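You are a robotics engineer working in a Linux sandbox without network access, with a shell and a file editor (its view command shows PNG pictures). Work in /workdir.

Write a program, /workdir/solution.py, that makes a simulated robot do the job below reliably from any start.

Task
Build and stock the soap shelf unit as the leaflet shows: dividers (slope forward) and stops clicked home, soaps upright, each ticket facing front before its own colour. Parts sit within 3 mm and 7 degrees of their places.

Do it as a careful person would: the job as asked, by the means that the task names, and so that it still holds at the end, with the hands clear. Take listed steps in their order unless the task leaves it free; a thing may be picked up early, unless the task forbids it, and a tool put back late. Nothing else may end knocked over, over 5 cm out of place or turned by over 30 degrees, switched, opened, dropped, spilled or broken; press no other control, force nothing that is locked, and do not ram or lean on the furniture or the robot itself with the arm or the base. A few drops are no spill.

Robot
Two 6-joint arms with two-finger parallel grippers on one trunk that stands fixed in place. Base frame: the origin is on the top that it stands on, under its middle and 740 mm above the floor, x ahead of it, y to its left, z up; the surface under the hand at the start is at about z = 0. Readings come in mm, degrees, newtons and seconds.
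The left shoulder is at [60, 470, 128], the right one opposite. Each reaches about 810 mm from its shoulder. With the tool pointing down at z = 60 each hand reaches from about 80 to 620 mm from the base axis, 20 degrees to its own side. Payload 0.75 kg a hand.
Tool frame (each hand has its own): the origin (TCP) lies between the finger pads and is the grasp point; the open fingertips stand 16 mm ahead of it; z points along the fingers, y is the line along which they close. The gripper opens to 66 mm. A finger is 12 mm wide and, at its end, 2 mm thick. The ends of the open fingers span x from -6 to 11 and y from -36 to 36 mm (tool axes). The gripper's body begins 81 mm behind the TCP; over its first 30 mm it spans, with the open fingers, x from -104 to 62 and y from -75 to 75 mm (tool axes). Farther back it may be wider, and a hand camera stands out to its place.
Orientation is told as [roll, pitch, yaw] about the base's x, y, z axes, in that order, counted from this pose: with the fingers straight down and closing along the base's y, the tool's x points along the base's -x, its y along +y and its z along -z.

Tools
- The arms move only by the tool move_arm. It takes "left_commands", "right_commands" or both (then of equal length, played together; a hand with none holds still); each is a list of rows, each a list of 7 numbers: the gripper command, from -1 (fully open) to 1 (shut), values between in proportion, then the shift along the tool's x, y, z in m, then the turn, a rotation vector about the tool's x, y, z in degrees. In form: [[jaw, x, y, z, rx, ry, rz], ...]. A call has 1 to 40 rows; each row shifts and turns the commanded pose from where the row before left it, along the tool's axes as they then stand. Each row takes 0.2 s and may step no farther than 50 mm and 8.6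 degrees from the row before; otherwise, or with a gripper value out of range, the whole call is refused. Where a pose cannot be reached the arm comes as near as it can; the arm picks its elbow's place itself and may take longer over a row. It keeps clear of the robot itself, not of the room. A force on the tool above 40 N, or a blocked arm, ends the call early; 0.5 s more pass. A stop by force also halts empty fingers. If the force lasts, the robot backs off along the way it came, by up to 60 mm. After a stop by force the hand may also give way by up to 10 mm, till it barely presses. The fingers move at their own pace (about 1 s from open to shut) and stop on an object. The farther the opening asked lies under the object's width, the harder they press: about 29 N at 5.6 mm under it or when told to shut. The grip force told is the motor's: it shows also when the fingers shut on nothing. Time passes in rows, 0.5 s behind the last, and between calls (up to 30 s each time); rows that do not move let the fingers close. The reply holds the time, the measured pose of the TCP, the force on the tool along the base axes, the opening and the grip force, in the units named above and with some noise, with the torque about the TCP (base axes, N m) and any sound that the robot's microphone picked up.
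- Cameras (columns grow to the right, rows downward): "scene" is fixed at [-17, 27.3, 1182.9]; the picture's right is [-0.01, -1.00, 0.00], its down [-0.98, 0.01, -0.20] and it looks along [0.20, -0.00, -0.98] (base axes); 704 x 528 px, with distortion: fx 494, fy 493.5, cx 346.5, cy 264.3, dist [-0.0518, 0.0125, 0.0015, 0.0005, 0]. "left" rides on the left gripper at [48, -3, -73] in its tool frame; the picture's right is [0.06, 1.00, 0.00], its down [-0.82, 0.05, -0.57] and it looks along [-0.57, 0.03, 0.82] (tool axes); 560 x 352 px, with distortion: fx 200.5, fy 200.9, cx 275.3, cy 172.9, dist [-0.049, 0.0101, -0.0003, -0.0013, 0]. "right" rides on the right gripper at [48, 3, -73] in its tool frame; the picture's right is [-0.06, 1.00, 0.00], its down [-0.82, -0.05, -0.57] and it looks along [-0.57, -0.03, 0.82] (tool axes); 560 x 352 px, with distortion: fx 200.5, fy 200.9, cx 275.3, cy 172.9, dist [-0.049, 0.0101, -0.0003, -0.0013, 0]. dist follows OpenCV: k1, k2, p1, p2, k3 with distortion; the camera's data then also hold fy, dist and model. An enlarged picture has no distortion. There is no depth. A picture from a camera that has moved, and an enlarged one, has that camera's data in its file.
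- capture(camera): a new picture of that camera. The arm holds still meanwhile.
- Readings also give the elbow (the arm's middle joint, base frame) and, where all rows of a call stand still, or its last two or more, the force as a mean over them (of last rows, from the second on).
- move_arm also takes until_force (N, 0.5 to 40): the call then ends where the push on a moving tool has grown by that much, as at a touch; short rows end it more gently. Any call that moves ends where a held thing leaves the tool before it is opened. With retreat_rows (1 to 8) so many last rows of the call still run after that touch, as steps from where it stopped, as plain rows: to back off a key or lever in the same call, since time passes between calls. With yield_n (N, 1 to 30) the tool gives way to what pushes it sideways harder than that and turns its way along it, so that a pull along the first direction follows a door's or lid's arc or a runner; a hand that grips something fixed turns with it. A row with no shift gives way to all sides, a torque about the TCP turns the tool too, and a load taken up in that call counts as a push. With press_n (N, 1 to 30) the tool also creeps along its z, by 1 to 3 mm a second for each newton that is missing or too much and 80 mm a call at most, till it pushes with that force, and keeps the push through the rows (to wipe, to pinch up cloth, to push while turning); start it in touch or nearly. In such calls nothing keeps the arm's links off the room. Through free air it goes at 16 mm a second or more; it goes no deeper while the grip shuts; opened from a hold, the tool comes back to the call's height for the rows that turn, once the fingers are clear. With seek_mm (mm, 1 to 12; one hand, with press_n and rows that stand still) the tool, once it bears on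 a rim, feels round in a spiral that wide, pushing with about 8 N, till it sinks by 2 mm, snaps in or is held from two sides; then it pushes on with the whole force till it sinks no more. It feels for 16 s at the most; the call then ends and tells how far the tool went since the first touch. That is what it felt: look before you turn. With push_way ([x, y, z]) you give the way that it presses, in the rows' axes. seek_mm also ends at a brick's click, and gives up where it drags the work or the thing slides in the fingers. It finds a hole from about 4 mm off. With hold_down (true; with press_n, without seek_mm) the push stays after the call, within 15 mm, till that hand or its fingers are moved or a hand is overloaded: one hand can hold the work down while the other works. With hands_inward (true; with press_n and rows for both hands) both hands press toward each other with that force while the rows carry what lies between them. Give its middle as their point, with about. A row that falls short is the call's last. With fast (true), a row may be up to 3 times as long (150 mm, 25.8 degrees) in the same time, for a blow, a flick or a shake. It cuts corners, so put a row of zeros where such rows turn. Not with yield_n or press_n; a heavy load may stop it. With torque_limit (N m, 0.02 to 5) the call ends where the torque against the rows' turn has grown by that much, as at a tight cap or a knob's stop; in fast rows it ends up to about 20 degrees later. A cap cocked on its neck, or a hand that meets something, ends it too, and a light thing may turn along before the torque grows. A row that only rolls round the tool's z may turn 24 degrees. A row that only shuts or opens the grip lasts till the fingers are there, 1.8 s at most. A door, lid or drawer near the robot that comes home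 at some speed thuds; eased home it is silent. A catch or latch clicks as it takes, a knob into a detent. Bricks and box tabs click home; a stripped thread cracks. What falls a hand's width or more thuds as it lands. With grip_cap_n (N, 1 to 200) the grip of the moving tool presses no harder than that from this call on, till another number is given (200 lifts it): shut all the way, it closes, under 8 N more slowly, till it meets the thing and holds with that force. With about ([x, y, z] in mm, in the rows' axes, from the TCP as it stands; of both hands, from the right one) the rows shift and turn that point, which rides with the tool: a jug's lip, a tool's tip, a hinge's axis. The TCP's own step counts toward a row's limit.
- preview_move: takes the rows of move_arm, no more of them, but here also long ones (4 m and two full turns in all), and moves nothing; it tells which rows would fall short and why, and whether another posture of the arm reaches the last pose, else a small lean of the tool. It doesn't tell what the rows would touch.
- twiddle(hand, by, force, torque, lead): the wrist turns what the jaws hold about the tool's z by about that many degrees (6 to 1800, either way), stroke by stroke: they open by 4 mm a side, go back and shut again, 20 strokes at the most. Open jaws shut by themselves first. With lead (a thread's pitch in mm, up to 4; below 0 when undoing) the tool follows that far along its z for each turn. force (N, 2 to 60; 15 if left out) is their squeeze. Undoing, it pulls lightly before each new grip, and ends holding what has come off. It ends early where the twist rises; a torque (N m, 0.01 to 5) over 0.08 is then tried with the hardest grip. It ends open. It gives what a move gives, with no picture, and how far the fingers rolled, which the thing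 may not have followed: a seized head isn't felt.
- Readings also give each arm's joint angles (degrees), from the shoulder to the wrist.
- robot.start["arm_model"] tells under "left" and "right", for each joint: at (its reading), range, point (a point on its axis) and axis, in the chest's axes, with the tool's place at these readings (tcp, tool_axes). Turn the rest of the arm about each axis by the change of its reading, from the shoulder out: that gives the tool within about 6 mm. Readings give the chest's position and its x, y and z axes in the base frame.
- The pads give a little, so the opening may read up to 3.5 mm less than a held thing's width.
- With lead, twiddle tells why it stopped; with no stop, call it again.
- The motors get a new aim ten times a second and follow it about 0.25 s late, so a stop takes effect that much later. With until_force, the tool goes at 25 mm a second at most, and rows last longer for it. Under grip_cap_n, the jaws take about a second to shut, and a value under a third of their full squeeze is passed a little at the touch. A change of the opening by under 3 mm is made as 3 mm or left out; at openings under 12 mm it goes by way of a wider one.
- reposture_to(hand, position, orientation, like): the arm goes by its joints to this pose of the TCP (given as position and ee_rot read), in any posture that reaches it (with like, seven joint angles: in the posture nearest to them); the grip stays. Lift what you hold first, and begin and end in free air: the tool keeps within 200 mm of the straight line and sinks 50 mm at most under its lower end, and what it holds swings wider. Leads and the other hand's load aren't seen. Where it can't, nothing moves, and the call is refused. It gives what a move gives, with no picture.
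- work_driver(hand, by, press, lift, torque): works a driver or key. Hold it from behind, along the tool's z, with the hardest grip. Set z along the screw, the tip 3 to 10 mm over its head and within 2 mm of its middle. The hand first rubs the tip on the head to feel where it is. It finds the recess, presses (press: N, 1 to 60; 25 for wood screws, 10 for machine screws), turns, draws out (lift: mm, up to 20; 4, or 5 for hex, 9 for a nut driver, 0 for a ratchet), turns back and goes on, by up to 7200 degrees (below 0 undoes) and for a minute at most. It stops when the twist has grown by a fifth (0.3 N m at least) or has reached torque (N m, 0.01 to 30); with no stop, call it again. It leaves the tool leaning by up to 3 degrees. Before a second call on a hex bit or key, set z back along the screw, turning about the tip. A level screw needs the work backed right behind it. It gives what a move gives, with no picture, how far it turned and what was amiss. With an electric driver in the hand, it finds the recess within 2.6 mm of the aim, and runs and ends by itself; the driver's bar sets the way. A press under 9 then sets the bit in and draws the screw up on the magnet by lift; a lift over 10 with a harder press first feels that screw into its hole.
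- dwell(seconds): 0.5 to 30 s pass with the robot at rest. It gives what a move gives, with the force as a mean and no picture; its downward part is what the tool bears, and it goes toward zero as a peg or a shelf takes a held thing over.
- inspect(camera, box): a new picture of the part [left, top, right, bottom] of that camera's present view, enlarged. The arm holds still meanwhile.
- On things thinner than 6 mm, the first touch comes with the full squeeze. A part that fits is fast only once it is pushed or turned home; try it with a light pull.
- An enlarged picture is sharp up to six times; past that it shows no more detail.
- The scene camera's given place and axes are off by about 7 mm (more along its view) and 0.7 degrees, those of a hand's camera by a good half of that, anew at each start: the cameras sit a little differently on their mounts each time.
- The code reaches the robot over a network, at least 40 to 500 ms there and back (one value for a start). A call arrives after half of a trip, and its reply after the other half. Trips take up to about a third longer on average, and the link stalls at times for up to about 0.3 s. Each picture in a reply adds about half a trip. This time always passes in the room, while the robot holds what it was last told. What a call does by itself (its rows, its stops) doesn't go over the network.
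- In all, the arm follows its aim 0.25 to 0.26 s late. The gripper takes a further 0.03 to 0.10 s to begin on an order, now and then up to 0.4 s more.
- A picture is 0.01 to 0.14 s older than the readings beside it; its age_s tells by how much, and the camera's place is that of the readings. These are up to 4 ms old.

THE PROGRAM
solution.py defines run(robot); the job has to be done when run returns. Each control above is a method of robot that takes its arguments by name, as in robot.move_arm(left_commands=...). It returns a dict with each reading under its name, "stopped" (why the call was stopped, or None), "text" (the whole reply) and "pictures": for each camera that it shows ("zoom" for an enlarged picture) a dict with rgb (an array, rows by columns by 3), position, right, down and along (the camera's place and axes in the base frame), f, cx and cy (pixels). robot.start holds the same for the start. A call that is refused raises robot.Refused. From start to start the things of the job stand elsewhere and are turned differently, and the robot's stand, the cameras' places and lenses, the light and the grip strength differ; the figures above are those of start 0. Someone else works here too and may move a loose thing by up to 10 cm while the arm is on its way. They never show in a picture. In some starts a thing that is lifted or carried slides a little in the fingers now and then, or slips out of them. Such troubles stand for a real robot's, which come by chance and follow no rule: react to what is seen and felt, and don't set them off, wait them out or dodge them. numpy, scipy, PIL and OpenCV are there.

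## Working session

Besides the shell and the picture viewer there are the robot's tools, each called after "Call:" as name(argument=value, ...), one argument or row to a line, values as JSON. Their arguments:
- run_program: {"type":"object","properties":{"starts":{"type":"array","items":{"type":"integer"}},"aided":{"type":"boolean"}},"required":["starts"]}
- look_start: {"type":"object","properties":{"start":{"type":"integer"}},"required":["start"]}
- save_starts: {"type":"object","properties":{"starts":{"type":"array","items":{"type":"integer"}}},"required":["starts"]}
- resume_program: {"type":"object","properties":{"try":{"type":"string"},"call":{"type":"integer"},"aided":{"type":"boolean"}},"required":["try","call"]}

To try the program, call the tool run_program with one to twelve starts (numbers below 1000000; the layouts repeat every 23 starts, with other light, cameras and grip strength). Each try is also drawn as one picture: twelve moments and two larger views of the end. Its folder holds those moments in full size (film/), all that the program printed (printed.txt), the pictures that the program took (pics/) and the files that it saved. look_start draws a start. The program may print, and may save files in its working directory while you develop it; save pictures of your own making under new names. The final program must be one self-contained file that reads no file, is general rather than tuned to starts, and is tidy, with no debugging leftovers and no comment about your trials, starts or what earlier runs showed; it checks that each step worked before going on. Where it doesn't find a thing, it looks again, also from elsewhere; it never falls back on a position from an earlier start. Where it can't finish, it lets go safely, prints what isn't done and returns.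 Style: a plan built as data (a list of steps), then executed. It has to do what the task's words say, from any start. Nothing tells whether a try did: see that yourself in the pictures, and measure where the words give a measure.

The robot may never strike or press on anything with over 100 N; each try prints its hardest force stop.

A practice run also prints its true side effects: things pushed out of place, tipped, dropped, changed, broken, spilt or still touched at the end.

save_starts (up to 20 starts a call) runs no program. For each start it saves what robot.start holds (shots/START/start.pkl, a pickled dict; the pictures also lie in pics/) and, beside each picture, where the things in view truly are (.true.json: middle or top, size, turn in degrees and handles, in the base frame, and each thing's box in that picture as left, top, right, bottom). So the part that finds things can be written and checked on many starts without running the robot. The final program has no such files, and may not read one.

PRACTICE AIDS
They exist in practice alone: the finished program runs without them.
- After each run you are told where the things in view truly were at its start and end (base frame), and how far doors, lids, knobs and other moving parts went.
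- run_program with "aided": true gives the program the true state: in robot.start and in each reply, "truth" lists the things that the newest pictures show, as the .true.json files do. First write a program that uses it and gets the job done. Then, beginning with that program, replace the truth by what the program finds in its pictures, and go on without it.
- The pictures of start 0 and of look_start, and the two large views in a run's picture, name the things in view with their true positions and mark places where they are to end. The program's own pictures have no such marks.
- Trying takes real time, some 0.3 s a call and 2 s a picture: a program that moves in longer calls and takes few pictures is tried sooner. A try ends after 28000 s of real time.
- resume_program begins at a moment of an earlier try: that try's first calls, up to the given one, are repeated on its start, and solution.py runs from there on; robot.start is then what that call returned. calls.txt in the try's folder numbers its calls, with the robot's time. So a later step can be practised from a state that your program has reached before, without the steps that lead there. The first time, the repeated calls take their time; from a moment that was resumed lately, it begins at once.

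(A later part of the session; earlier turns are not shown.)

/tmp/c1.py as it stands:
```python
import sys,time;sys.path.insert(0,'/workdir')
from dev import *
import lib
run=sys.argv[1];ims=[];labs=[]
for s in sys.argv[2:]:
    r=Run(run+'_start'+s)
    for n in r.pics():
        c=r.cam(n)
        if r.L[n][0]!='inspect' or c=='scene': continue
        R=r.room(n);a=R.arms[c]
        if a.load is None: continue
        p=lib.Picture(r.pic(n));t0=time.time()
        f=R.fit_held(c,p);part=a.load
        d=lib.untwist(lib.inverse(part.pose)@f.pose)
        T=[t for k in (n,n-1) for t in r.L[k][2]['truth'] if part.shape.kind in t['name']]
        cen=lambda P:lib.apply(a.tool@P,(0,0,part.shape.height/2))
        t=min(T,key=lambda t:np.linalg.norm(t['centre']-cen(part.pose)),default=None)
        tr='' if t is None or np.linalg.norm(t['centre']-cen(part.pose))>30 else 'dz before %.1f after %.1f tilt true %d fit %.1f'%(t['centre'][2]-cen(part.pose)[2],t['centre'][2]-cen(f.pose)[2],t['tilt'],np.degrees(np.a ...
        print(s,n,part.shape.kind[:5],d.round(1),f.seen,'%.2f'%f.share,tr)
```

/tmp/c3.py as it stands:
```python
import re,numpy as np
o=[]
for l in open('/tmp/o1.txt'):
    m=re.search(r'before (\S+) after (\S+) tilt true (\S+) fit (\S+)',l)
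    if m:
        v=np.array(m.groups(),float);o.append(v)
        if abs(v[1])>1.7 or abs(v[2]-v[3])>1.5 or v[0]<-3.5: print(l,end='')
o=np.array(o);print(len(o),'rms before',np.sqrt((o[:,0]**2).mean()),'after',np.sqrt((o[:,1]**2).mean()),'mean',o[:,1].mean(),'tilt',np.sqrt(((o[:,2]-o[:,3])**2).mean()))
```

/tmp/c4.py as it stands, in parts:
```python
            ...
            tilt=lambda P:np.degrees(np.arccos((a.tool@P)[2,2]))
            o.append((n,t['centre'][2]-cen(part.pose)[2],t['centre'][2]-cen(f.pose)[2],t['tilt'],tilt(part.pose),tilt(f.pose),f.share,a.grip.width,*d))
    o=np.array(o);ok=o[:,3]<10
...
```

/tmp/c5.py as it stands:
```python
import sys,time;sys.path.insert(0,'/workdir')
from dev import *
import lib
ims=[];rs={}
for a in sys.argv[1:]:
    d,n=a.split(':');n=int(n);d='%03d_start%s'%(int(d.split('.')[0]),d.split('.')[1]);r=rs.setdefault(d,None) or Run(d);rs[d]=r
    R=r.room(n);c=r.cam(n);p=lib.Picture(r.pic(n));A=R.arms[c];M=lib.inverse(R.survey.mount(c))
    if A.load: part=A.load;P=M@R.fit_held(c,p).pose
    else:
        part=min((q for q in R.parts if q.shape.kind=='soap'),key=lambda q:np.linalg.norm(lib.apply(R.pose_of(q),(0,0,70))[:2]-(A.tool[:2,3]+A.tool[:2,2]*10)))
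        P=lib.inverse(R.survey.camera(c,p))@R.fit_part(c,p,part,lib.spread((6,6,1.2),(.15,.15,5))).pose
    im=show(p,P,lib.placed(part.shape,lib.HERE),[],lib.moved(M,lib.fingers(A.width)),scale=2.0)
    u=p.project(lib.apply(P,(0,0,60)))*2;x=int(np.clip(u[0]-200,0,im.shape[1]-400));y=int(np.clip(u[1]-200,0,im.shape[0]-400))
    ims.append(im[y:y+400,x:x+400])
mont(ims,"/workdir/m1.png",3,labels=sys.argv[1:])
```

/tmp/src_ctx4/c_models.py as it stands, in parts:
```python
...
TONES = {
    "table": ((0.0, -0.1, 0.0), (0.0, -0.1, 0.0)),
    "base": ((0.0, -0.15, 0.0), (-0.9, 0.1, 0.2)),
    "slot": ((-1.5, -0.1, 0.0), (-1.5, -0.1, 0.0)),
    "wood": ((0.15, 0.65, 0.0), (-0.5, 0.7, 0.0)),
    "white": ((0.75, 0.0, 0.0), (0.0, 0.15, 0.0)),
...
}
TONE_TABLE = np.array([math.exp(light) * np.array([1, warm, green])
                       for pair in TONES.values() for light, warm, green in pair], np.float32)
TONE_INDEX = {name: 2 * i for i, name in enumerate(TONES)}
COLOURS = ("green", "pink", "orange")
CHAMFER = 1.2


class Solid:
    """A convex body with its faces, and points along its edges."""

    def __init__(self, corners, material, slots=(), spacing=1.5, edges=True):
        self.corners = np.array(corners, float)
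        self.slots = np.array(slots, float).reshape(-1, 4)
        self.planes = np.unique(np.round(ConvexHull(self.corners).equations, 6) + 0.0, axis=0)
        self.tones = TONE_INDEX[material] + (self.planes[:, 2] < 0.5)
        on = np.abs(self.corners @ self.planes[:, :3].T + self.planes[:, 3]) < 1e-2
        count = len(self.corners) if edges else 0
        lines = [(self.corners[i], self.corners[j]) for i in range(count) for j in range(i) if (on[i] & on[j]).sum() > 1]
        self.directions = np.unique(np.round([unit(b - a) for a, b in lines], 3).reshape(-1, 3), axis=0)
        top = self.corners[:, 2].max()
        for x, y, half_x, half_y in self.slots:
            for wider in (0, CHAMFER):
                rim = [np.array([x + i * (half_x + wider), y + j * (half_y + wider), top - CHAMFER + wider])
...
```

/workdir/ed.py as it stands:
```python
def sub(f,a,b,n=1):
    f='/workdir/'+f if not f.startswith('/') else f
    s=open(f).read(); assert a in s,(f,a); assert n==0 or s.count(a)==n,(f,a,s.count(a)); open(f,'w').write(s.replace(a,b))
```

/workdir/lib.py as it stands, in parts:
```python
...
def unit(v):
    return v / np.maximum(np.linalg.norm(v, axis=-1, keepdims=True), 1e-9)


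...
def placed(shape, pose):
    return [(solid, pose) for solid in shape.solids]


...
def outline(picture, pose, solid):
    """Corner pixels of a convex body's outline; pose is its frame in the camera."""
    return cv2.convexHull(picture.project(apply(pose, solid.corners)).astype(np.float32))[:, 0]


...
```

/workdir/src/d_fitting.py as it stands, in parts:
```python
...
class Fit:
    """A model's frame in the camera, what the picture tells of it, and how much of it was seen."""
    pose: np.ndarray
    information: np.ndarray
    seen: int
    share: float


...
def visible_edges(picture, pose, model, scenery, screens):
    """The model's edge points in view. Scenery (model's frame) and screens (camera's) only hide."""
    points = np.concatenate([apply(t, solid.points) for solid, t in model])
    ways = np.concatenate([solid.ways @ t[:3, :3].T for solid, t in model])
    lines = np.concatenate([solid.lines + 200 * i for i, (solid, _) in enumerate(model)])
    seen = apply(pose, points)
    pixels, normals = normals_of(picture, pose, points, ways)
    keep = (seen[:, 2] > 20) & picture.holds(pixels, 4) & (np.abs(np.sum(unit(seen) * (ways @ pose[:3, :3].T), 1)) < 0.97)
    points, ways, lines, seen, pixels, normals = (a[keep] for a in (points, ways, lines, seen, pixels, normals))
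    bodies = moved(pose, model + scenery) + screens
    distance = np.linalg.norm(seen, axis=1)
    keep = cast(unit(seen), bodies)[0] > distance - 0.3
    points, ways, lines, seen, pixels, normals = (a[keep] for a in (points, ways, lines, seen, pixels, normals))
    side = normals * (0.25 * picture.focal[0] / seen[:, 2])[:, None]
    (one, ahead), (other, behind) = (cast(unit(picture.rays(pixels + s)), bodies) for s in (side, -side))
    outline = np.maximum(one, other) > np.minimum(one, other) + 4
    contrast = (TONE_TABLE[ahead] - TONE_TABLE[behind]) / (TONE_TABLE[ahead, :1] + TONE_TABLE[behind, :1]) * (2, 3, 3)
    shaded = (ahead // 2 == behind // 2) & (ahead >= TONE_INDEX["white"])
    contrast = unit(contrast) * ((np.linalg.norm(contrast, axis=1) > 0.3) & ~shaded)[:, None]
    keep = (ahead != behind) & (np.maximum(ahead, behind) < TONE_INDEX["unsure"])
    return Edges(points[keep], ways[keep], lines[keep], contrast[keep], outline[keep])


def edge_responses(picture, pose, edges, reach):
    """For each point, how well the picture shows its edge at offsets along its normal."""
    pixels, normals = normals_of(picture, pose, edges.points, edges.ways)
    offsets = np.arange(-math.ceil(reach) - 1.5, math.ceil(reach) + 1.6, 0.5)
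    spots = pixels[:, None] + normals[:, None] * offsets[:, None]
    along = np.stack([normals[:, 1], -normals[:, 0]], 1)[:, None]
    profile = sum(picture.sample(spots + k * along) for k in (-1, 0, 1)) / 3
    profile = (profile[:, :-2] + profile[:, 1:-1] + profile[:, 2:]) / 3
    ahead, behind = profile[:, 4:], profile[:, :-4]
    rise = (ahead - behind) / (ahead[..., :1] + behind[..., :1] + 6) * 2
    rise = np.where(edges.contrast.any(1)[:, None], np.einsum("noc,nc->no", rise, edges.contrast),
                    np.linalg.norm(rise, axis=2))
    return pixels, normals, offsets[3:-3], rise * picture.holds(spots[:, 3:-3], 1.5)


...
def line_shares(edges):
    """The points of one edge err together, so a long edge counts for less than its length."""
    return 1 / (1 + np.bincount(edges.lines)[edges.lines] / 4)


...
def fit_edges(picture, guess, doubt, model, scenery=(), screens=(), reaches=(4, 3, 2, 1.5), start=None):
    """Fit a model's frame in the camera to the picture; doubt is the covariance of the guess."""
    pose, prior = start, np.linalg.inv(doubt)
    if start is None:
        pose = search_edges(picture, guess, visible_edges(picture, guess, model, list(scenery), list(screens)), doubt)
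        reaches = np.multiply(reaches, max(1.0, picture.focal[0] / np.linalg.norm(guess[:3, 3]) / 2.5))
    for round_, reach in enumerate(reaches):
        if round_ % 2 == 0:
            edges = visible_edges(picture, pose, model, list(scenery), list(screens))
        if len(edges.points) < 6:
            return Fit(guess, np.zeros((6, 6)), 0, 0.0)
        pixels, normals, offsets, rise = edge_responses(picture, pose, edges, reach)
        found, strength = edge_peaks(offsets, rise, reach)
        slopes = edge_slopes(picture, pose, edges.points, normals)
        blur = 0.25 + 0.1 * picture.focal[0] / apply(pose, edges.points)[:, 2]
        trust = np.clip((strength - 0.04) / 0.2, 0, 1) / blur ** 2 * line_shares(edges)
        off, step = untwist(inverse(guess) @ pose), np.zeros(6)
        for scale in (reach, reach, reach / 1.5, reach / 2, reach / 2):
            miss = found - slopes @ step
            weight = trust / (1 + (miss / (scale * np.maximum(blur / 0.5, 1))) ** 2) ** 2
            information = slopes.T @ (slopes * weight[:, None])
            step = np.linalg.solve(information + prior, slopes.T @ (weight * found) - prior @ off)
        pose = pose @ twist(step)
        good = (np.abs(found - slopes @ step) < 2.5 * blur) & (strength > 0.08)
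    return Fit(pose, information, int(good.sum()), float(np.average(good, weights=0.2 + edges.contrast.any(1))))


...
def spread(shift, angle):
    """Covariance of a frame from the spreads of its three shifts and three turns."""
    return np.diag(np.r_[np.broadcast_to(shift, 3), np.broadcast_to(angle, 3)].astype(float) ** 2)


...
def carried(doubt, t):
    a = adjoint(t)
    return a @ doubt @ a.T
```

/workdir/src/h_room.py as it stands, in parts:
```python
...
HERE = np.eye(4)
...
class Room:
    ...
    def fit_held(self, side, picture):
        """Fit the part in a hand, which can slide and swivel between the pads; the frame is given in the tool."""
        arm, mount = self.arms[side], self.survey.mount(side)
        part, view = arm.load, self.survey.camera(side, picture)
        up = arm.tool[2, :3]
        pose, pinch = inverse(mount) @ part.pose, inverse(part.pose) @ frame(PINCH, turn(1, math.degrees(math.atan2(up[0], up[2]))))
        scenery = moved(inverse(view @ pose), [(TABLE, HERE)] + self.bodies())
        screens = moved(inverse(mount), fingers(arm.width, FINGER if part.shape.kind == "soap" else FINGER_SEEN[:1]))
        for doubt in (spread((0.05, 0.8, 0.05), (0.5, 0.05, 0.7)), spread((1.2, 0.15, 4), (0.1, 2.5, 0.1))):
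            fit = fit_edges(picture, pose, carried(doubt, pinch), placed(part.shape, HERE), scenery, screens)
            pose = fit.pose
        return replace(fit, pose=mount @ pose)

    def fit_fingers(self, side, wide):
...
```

View /workdir/m1.png

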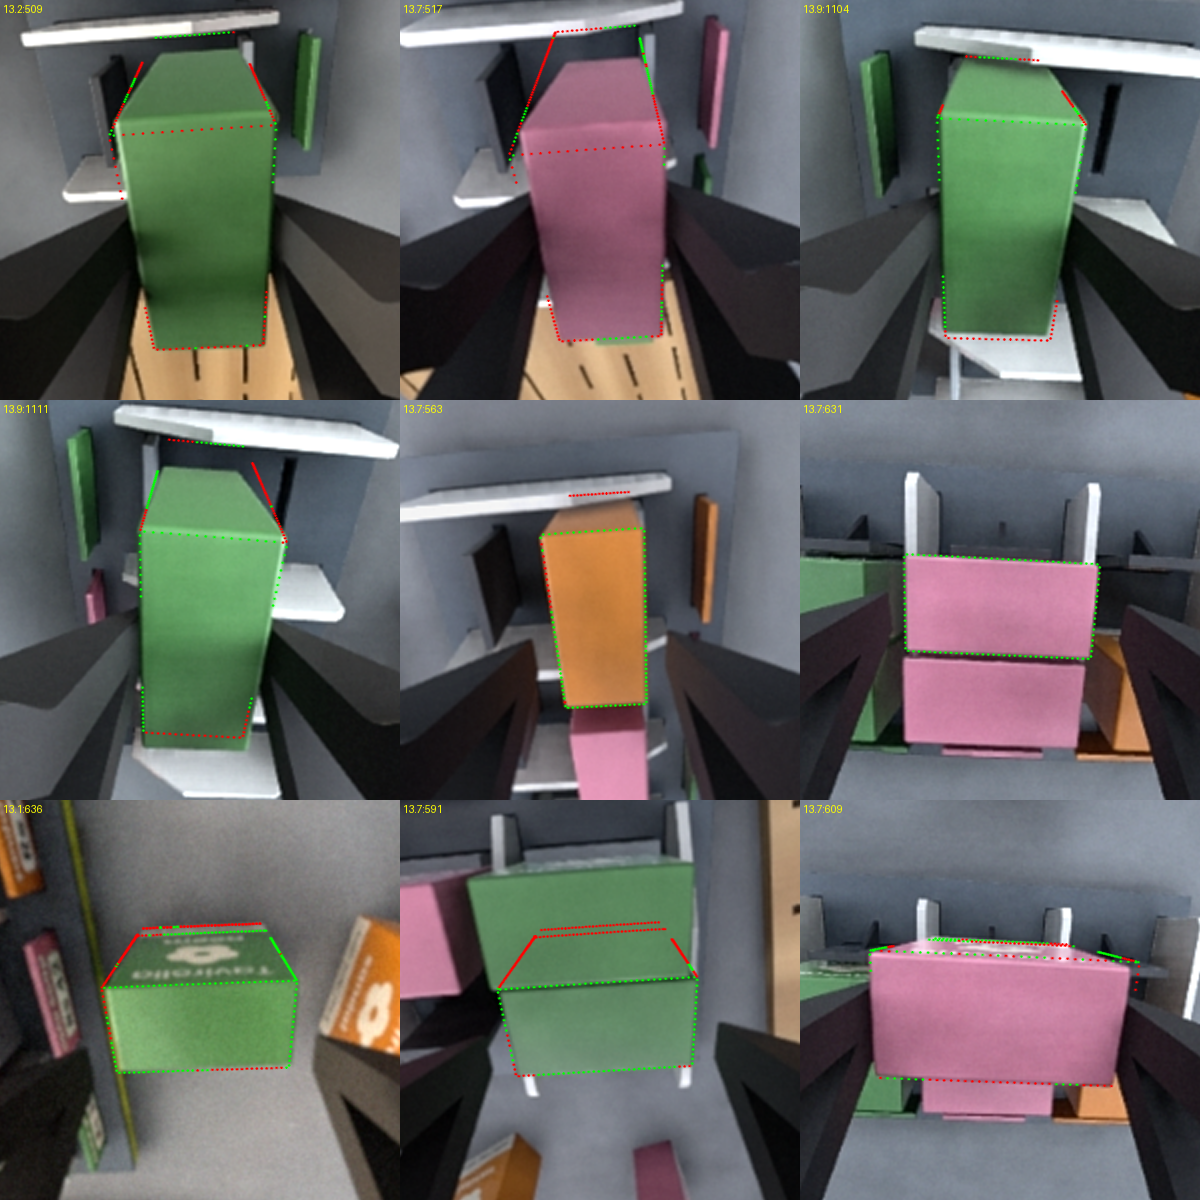

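```bash
cd /workdir && python3 - <<'E'
from ed import sub
sub('src/d_fitting.py','''    contrast = (TONE_TABLE[ahead] - TONE_TABLE[behind]) / (TONE_TABLE[ahead, :1] + TONE_TABLE[behind, :1]) * (2, 3, 3)
    shaded = (ahead // 2 == behind // 2) & (ahead >= TONE_INDEX["white"])
    contrast = unit(contrast) * ((np.linalg.norm(contrast, axis=1) > 0.3) & ~shaded)[:, None]
''','')
sub('src/d_fitting.py','lines[keep], contrast[keep], outline[keep])','lines[keep], CONTRASTS[ahead, behind][keep], outline[keep])')
sub('src/c_models.py','''TONE_TABLE = np.array([math.exp(light) * np.array([1, warm, green])
                       for pair in TONES.values() for light, warm, green in pair], np.float32)
TONE_INDEX = {name: 2 * i for i, name in enumerate(TONES)}
COLOURS = ("green", "pink", "orange")
CHAMFER = 1.2

''','''TONE_INDEX = {name: 2 * i for i, name in enumerate(TONES)}
COLOURS = ("green", "pink", "orange")
CHAMFER = 1.2


def contrast_between(one, other):
    """How the tones rise across an edge between two (material, face). Coloured things are told by colour alone."""
    a, b = (math.exp(TONES[name][face][0]) * np.r_[1, TONES[name][face][1:]] for name, face in (one, other))
    rise = (a - b) / (a[0] + b[0]) * (2, 3, 3)
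    if one[0] == other[0]:
        return unit(rise) * (one[0] in ("base", "wood"))
    if one[0] in COLOURS or other[0] in COLOURS:
        return 1.3 * unit(np.r_[0, a[1:] / a[0] - b[1:] / b[0]])
    return unit(rise) * (np.linalg.norm(rise) > 0.3)


FACES = list(itertools.product(TONES, (0, 1)))
CONTRASTS = np.array([[contrast_between(one, other) for other in FACES] for one in FACES], np.float32)

''')
sub('src/d_fitting.py','''    rise = (ahead - behind) / (ahead[..., :1] + behind[..., :1] + 6) * 2
''','''    rise = (ahead - behind) / (ahead[..., :1] + behind[..., :1] + 6) * 2
    rise[..., 1:] -= rise[..., :1] * (ahead + behind)[..., 1:] / (ahead + behind + 6)[..., :1]
''')
E
python3 build.py; python3 /tmp/c4.py 013 1 2 7 9 | cut -c1-150; python3 /tmp/c1.py 013 0 1 2 6 7 9 > /tmp/o1.txt; python3 /tmp/c3.py; python3 /tmp/c5.py 13.2:509 13.7:517 13.9:1104 13.9:1111 13.1:636 13.7:609
```

```text
1 48 rms z before/after [2.38 1.68] tilt [1.3  1.04] share [0.49 0.59 0.76] swivelled shares []
    [730.    0.2  -4.4   1.    0.6   0.8   0.7  54.    0.5   0.6   4.6   0.   -0.5   0.1]
    [732.    0.2  -4.9   1.    0.6   1.5   0.7  54.    1.7   0.5   5.2   0.   -1.3   0. ]
    [734.    0.4  -4.9   1.    0.6   1.8   0.7  54.    1.8   0.5   5.4   0.1  -1.3   0.7]
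2 52 rms z before/after [1.87 0.72] tilt [2.82 1.11] share [0.5  0.61 0.84] swivelled shares [0.31 0.22 0.22]
    [715.    1.7   1.7   0.    2.2   3.1   0.6  54.    0.4   2.8   0.    1.2  -0.6  -0.2]
7 39 rms z before/after [2.03 1.34] tilt [1.43 0.99] share [0.42 0.58 0.8 ] swivelled shares [0.12]
    [527.    0.8  -3.6   1.    0.6   2.9   0.9  27.    0.2   3.9   4.5   3.4   0.1  -0.1]
    [606.    1.1  -0.1   0.    0.4   3.1   0.6  54.    3.7   1.2   1.3   0.1  -2.7   0.7]
    [613.    1.6  -3.5   0.    0.1   0.8   0.7  54.   -2.9  -0.6   5.    0.1   0.8  -0.1]
9 94 rms z before/after [3.61 2.26] tilt [3.05 1.96] share [0.27 0.58 0.8 ] swivelled shares [0.31 0.25 0.23 0.23 0.56 0.23 0.24 0.41]
    [1128.     5.5   -1.2    8.     0.6    4.3    0.7   27.    -0.4   -4.3    6.8   -3.8   -0.2    0. ]
    [1131.     4.3   -1.9    9.     0.1    5.8    0.7   27.    -0.1   -7.4    6.4   -5.7   -0.2    0.4]
    [1135.    10.3   10.2    9.     0.3    0.3    0.3   27.    -0.6   -1.9    0.     0.1   -0.1    0. ]
    [1139.    10.4   10.     8.     0.2    1.     0.3   27.    -0.6   -0.5    0.4    1.    -0.1    0. ]
    [1255.     1.1   -3.2    1.     0.1    0.4    0.7   27.    -0.1   -1.7    4.3   -0.1    0.2   -0.1]
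    [1286.     1.5   -0.3    0.     0.3    4.7    0.9   27.    -0.1    5.7    1.9    4.6    0.1    0.3]
0 69 divid [ 0.5 -0.3  0.9 -0.4 -0.3 -0. ] 229 0.97 dz before -2.5 after -3.5 tilt true 0 fit 0.4
1 337 ticke [-0.1 -0.1  1.4  0.2  0.9  0. ] 105 0.98 dz before -1.0 after -2.4 tilt true 0 fit 0.9
1 362 ticke [ 0.2  0.4 -4.4 -0.1  0.1  0.3] 90 0.85 dz before -5.0 after -0.6 tilt true 0 fit 0.2
2 46 divid [-0.3  0.8 -3.5  1.8  0.3 -0.3] 152 0.75 dz before -4.1 after -0.6 tilt true 2 fit 1.8
2 113 divid [-0.2  0.  -3.3  1.3  0.2 -0.2] 141 0.68 dz before -3.9 after -0.5 tilt true 2 fit 1.2
2 265 front [ 0.7 -3.4  1.4 -3.  -0.6  0.7] 99 0.70 dz before 1.0 after -0.5 tilt true 3 fit 6.6
2 293 front [ 0.1 -0.1  0.3  0.4  0.4  0.1] 96 0.94 dz before -1.9 after -2.2 tilt true 1 fit 0.5
2 408 ticke [ 1.7 -0.6  0.7  0.1 -1.9  0.1] 115 0.93 dz before -0.2 after -0.9 tilt true 0 fit 2.0
6 45 divid [-0.1  2.  -6.3  1.7  0.   0. ] 142 0.97 dz before -6.6 after -0.3 tilt true 4 fit 2.0
7 238 front [-0.3  0.8  1.1  0.5  0.2  0.2] 75 0.84 dz before -2.1 after -3.2 tilt true 0 fit 0.3
7 374 ticke [ 0.1  0.5  2.2 -1.9  0.   0.1] 66 0.94 dz before 0.3 after -1.9 tilt true 0 fit 1.8
9 202 front [ 0.3 -0.7  0.2  1.   0.2  0.1] 99 0.87 dz before 0.3 after 0.0 tilt true 0 fit 1.6
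9 841 ticke [ 1.6 -0.1  1.3 -0.7 -1.8  0.1] 112 0.91 dz before -0.4 after -1.7 tilt true 0 fit 1.7
9 916 ticke [ 1.7  0.2  0.1  0.7 -1.8  0.3] 138 0.94 dz before -1.3 after -1.4 tilt true 0 fit 2.0
50 rms before 1.9071968959706282 after 1.1830469136936204 mean -0.728 tilt 1.0269371937952194
```

```bash
cd /workdir && python3 /tmp/c5.py 13.1:732 13.7:527 13.7:613 13.9:1255 13.9:1286 13.7:606
```

```text
(no output)
```

View /workdir/m1.png

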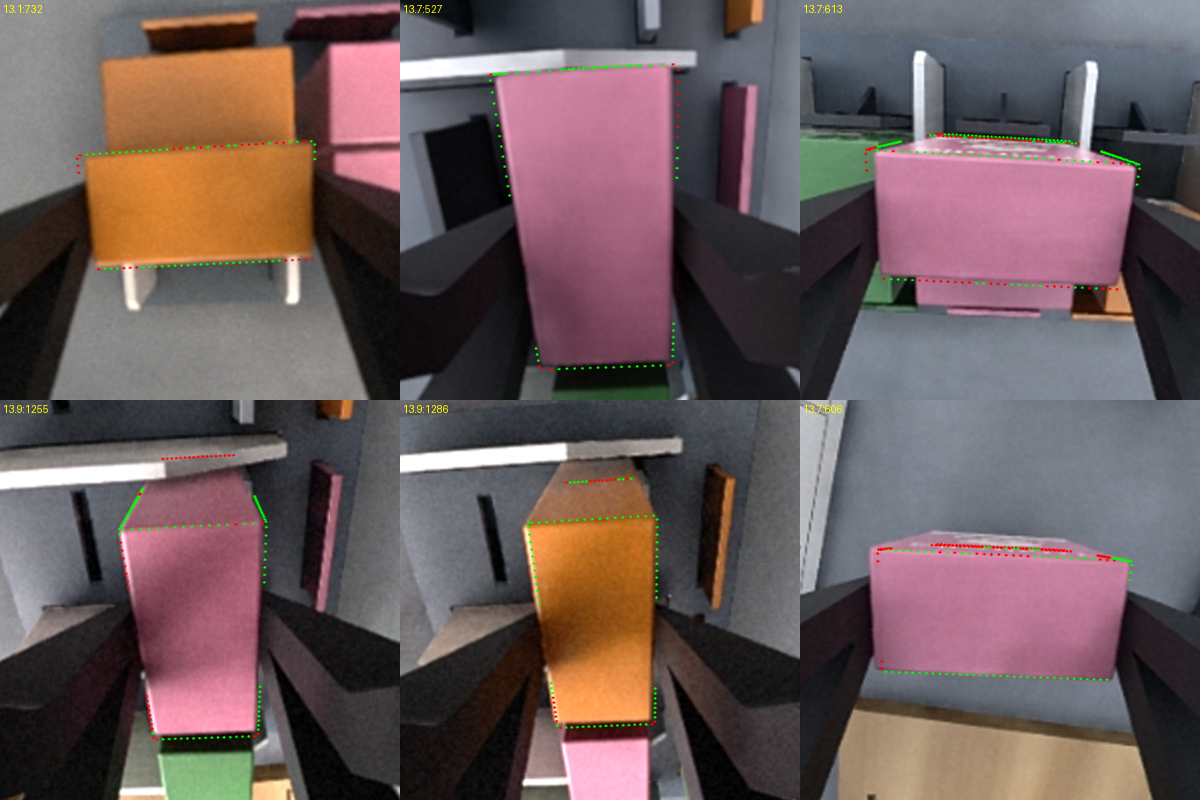

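```bash
cd /workdir && python3 - <<'E'
from ed import sub
sub('src/d_fitting.py','''    rise = (ahead - behind) / (ahead[..., :1] + behind[..., :1] + 6) * 2
    rise[..., 1:] -= rise[..., :1] * (ahead + behind)[..., 1:] / (ahead + behind + 6)[..., :1]
''','''    light = cv2.blur(profile[..., 0], (31, 1), borderType=cv2.BORDER_REPLICATE)
    rise = (ahead - behind) / (light[:, 2:-2, None] + 3)
''')
sub('src/d_fitting.py','''    """A model's frame in the camera, what the picture tells of it, and how much of it was seen."""
    pose: np.ndarray
    information: np.ndarray
    seen: int
    share: float
''','''    """A model's frame in the camera, what the picture tells of it, and how many of its edge points were seen:
    their number, their share, and their share among those that would move if the frame were wrong."""
    pose: np.ndarray
    information: np.ndarray
    seen: int = 0
    share: float = 0.0
    proof: float = 0.0
''')
sub('src/d_fitting.py','Fit(guess, np.zeros((6, 6)), 0, 0.0)','Fit(guess, np.zeros((6, 6)))')
sub('src/d_fitting.py','''    return Fit(pose, information, int(good.sum()), float(np.average(good, weights=0.2 + edges.contrast.any(1))))''',
'''    plain = 0.2 + edges.contrast.any(1)
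    telling = plain * line_shares(edges) * np.sqrt(np.sum(slopes @ doubt * slopes, 1))
    return Fit(pose, information, int(good.sum()), np.average(good, weights=plain), np.average(good, weights=telling))''')
sub('src/h_room.py','''        for doubt in (spread((0.05, 0.8, 0.05), (0.5, 0.05, 0.7)), spread((1.2, 0.15, 4), (0.1, 2.5, 0.1))):
            fit = fit_edges(picture, pose, carried(doubt, pinch), placed(part.shape, HERE), scenery, screens)
            pose = fit.pose
        return replace(fit, pose=mount @ pose)
''','''
        def fit_within(guess, doubt):
            return fit_edges(picture, guess, carried(doubt, pinch), placed(part.shape, HERE), scenery, screens)

        pose = fit_within(pose, spread((0.05, 0.7, 0.05), (0.3, 0.05, 0.6))).pose
        kept, slid = (fit_within(pose, spread((1.5, 0.15, 4), (0.1, 2.5, 0.1)) * scale) for scale in (0.03, 1))
        fit = slid if slid.proof > max(kept.proof + 0.2, 0.55) else kept
        self.dbg=(kept.proof,slid.proof)
        return replace(fit, pose=mount @ fit.pose)
''')
sub('/tmp/c1.py',"'%.2f'%f.share,tr","'%.2f'%f.share,np.round(R.dbg,2),tr")
sub('/tmp/c4.py',"f.share,a.grip.width,*d))","f.share,a.grip.width,*d,*(10*np.array(R.dbg))))")
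E
python3 build.py; python3 /tmp/c4.py 013 0 1 2 7 9 | cut -c1-170; python3 /tmp/c1.py 013 0 1 2 6 7 9 > /tmp/o1.txt; python3 /tmp/c3.py
```

```text
0 69 rms z before/after [1.92 0.98] tilt [4.08 3.38] share [0.3  0.58 0.77] swivelled shares [0.08 0.08 0.04 0.04 0.04 0.16 0.11 0.  ]
    [789.    0.5  -0.1   5.    0.9   0.9   0.7  54.   -0.2  -0.1   0.6  -0.   -0.4  -0.    7.7   9.2]
    [797.    4.5  -0.1   7.    0.6   1.1   0.7  54.   -0.7   1.3   4.6  -0.   -1.1  -0.2   1.6   5.7]
    [799.    1.8   1.2   5.    0.5   0.5   0.8  54.    0.    0.5   0.6  -0.    0.    0.4   7.1   7.8]
    [803.    1.1  -0.5   7.    0.8   0.9   0.9  54.   -0.3   0.2   1.7  -0.   -0.2   0.1   6.3   8.9]
    [805.    2.5   1.8   7.    0.3   0.3   0.8  54.   -0.    0.8   0.7  -0.    0.1   0.1   7.1   7.7]
    [808.    1.3   0.9   6.    1.    1.    0.8  54.    0.   -0.4   0.4   0.    0.1   0.3   7.3   6.4]
    [810.    1.8   1.2   5.    0.5   0.5   0.8  54.   -0.    0.4   0.6  -0.    0.1   0.2   7.1   8.8]
    [816.    2.6   1.7   7.    0.2   0.3   0.8  54.   -0.    0.4   1.   -0.    0.2   0.3   6.8   7.3]
    [818.    1.9  -0.4   4.    0.1   0.1   0.8  54.   -0.2   0.7   2.3  -0.    0.2   0.1   6.6   8.1]
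    [822.    1.7   0.3   6.    0.5   0.4   0.7  54.   -0.1   0.2   1.5  -0.   -0.5   0.1   4.8   7. ]
    [824.    2.1   0.3   7.    0.2   0.3   0.6  54.   -0.2   0.4   1.8  -0.   -0.3   0.1   5.6   7.1]
    [829.    1.6  -0.4   7.    0.7   0.9   0.5  54.   -0.2   0.4   2.1  -0.   -0.3   0.1   5.    6.5]
    [831.    1.8   0.1   7.    0.4   0.7   0.6  54.   -0.2   0.4   1.8  -0.   -0.4   0.1   5.3   7. ]
    [835.    2.2   0.4   7.    0.6   0.7   0.4  54.   -0.1   0.8   1.7  -0.   -0.5   0.    3.4   5.4]
    [837.    2.6  -0.5   8.    0.5   0.6   0.6  54.   -0.4   0.7   3.1  -0.   -0.3  -0.    3.1   5.6]
    [840.    2.9  -0.9   9.    0.6   1.    0.6  54.    0.1   0.7   3.8  -0.   -0.6  -0.    1.3   5.5]
1 48 rms z before/after [2.38 0.85] tilt [1.3  0.91] share [0.42 0.57 0.91] swivelled shares []
2 52 rms z before/after [1.87 0.83] tilt [2.82 0.84] share [0.5  0.66 0.9 ] swivelled shares [0.11 0.09 0.01]
7 39 rms z before/after [2.03 1.03] tilt [1.43 0.7 ] share [0.33 0.53 0.81] swivelled shares [0.11]
    [712.    4.3   3.1   0.    1.1   0.6   0.5  54.    0.6  -1.2   1.3  -0.   -0.6  -0.1   5.7   5.2]
9 94 rms z before/after [3.61 2.34] tilt [3.05 2.  ] share [0.18 0.51 0.81] swivelled shares [0.08 0.09 0.08 0.24 0.46 0.17 0.16 0.48]
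    [1131.     4.3   -3.4    9.     0.1    1.6    0.5   27.    -0.1   -1.3    7.7   -1.5   -0.    -0.1    2.8    6.7]
    [1135.    10.3   10.3    9.     0.3    0.6    0.2   27.    -0.6   -0.1   -0.1   -0.3   -0.     0.1    1.4    2. ]
    [1139.    10.4   10.5    8.     0.2    0.3    0.2   27.    -0.5   -0.1   -0.1   -0.2   -0.     0.1    1.1    2. ]
0 69 divid [ 0.1 -0.2  0.8 -0.1  0.  -0.3] 236 0.97 [0.82 0.99] dz before -2.5 after -3.4 tilt true 0 fit 0.2
1 304 ticke [ 0.1 -0.3 -1.3 -0.4  0.1 -0.1] 92 0.90 [0.83 0.94] dz before -2.5 after -1.2 tilt true 2 fit 0.3
1 362 ticke [ 0.2  3.1 -1.6  1.2 -0.2  0.2] 93 0.89 [0.5  0.81] dz before -5.0 after -3.4 tilt true 0 fit 1.3
2 46 divid [-0.   0.5 -3.8  1.3  0.  -0.2] 155 0.74 [0.58 0.95] dz before -4.1 after -0.3 tilt true 2 fit 1.3
2 113 divid [-0.  -0.1 -3.5  1.2  0.  -0.2] 141 0.68 [0.29 0.94] dz before -3.9 after -0.4 tilt true 2 fit 1.1
2 293 front [ 0.2 -0.4  0.1 -0.1  0.2 -0. ] 97 0.95 [0.86 0.86] dz before -1.9 after -2.0 tilt true 1 fit 0.9
6 45 divid [-0.1  2.  -6.4  1.7  0.   0. ] 143 0.98 [0.57 1.  ] dz before -6.6 after -0.2 tilt true 4 fit 2.0
9 202 front [ 0.3 -0.9 -0.1  2.   0.1  0.1] 112 0.95 [0.55 0.79] dz before 0.3 after 0.4 tilt true 0 fit 2.6
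50 rms before 1.9071968959706282 after 1.0488088481701516 mean -0.5760000000000001 tilt 0.709365914038728
```

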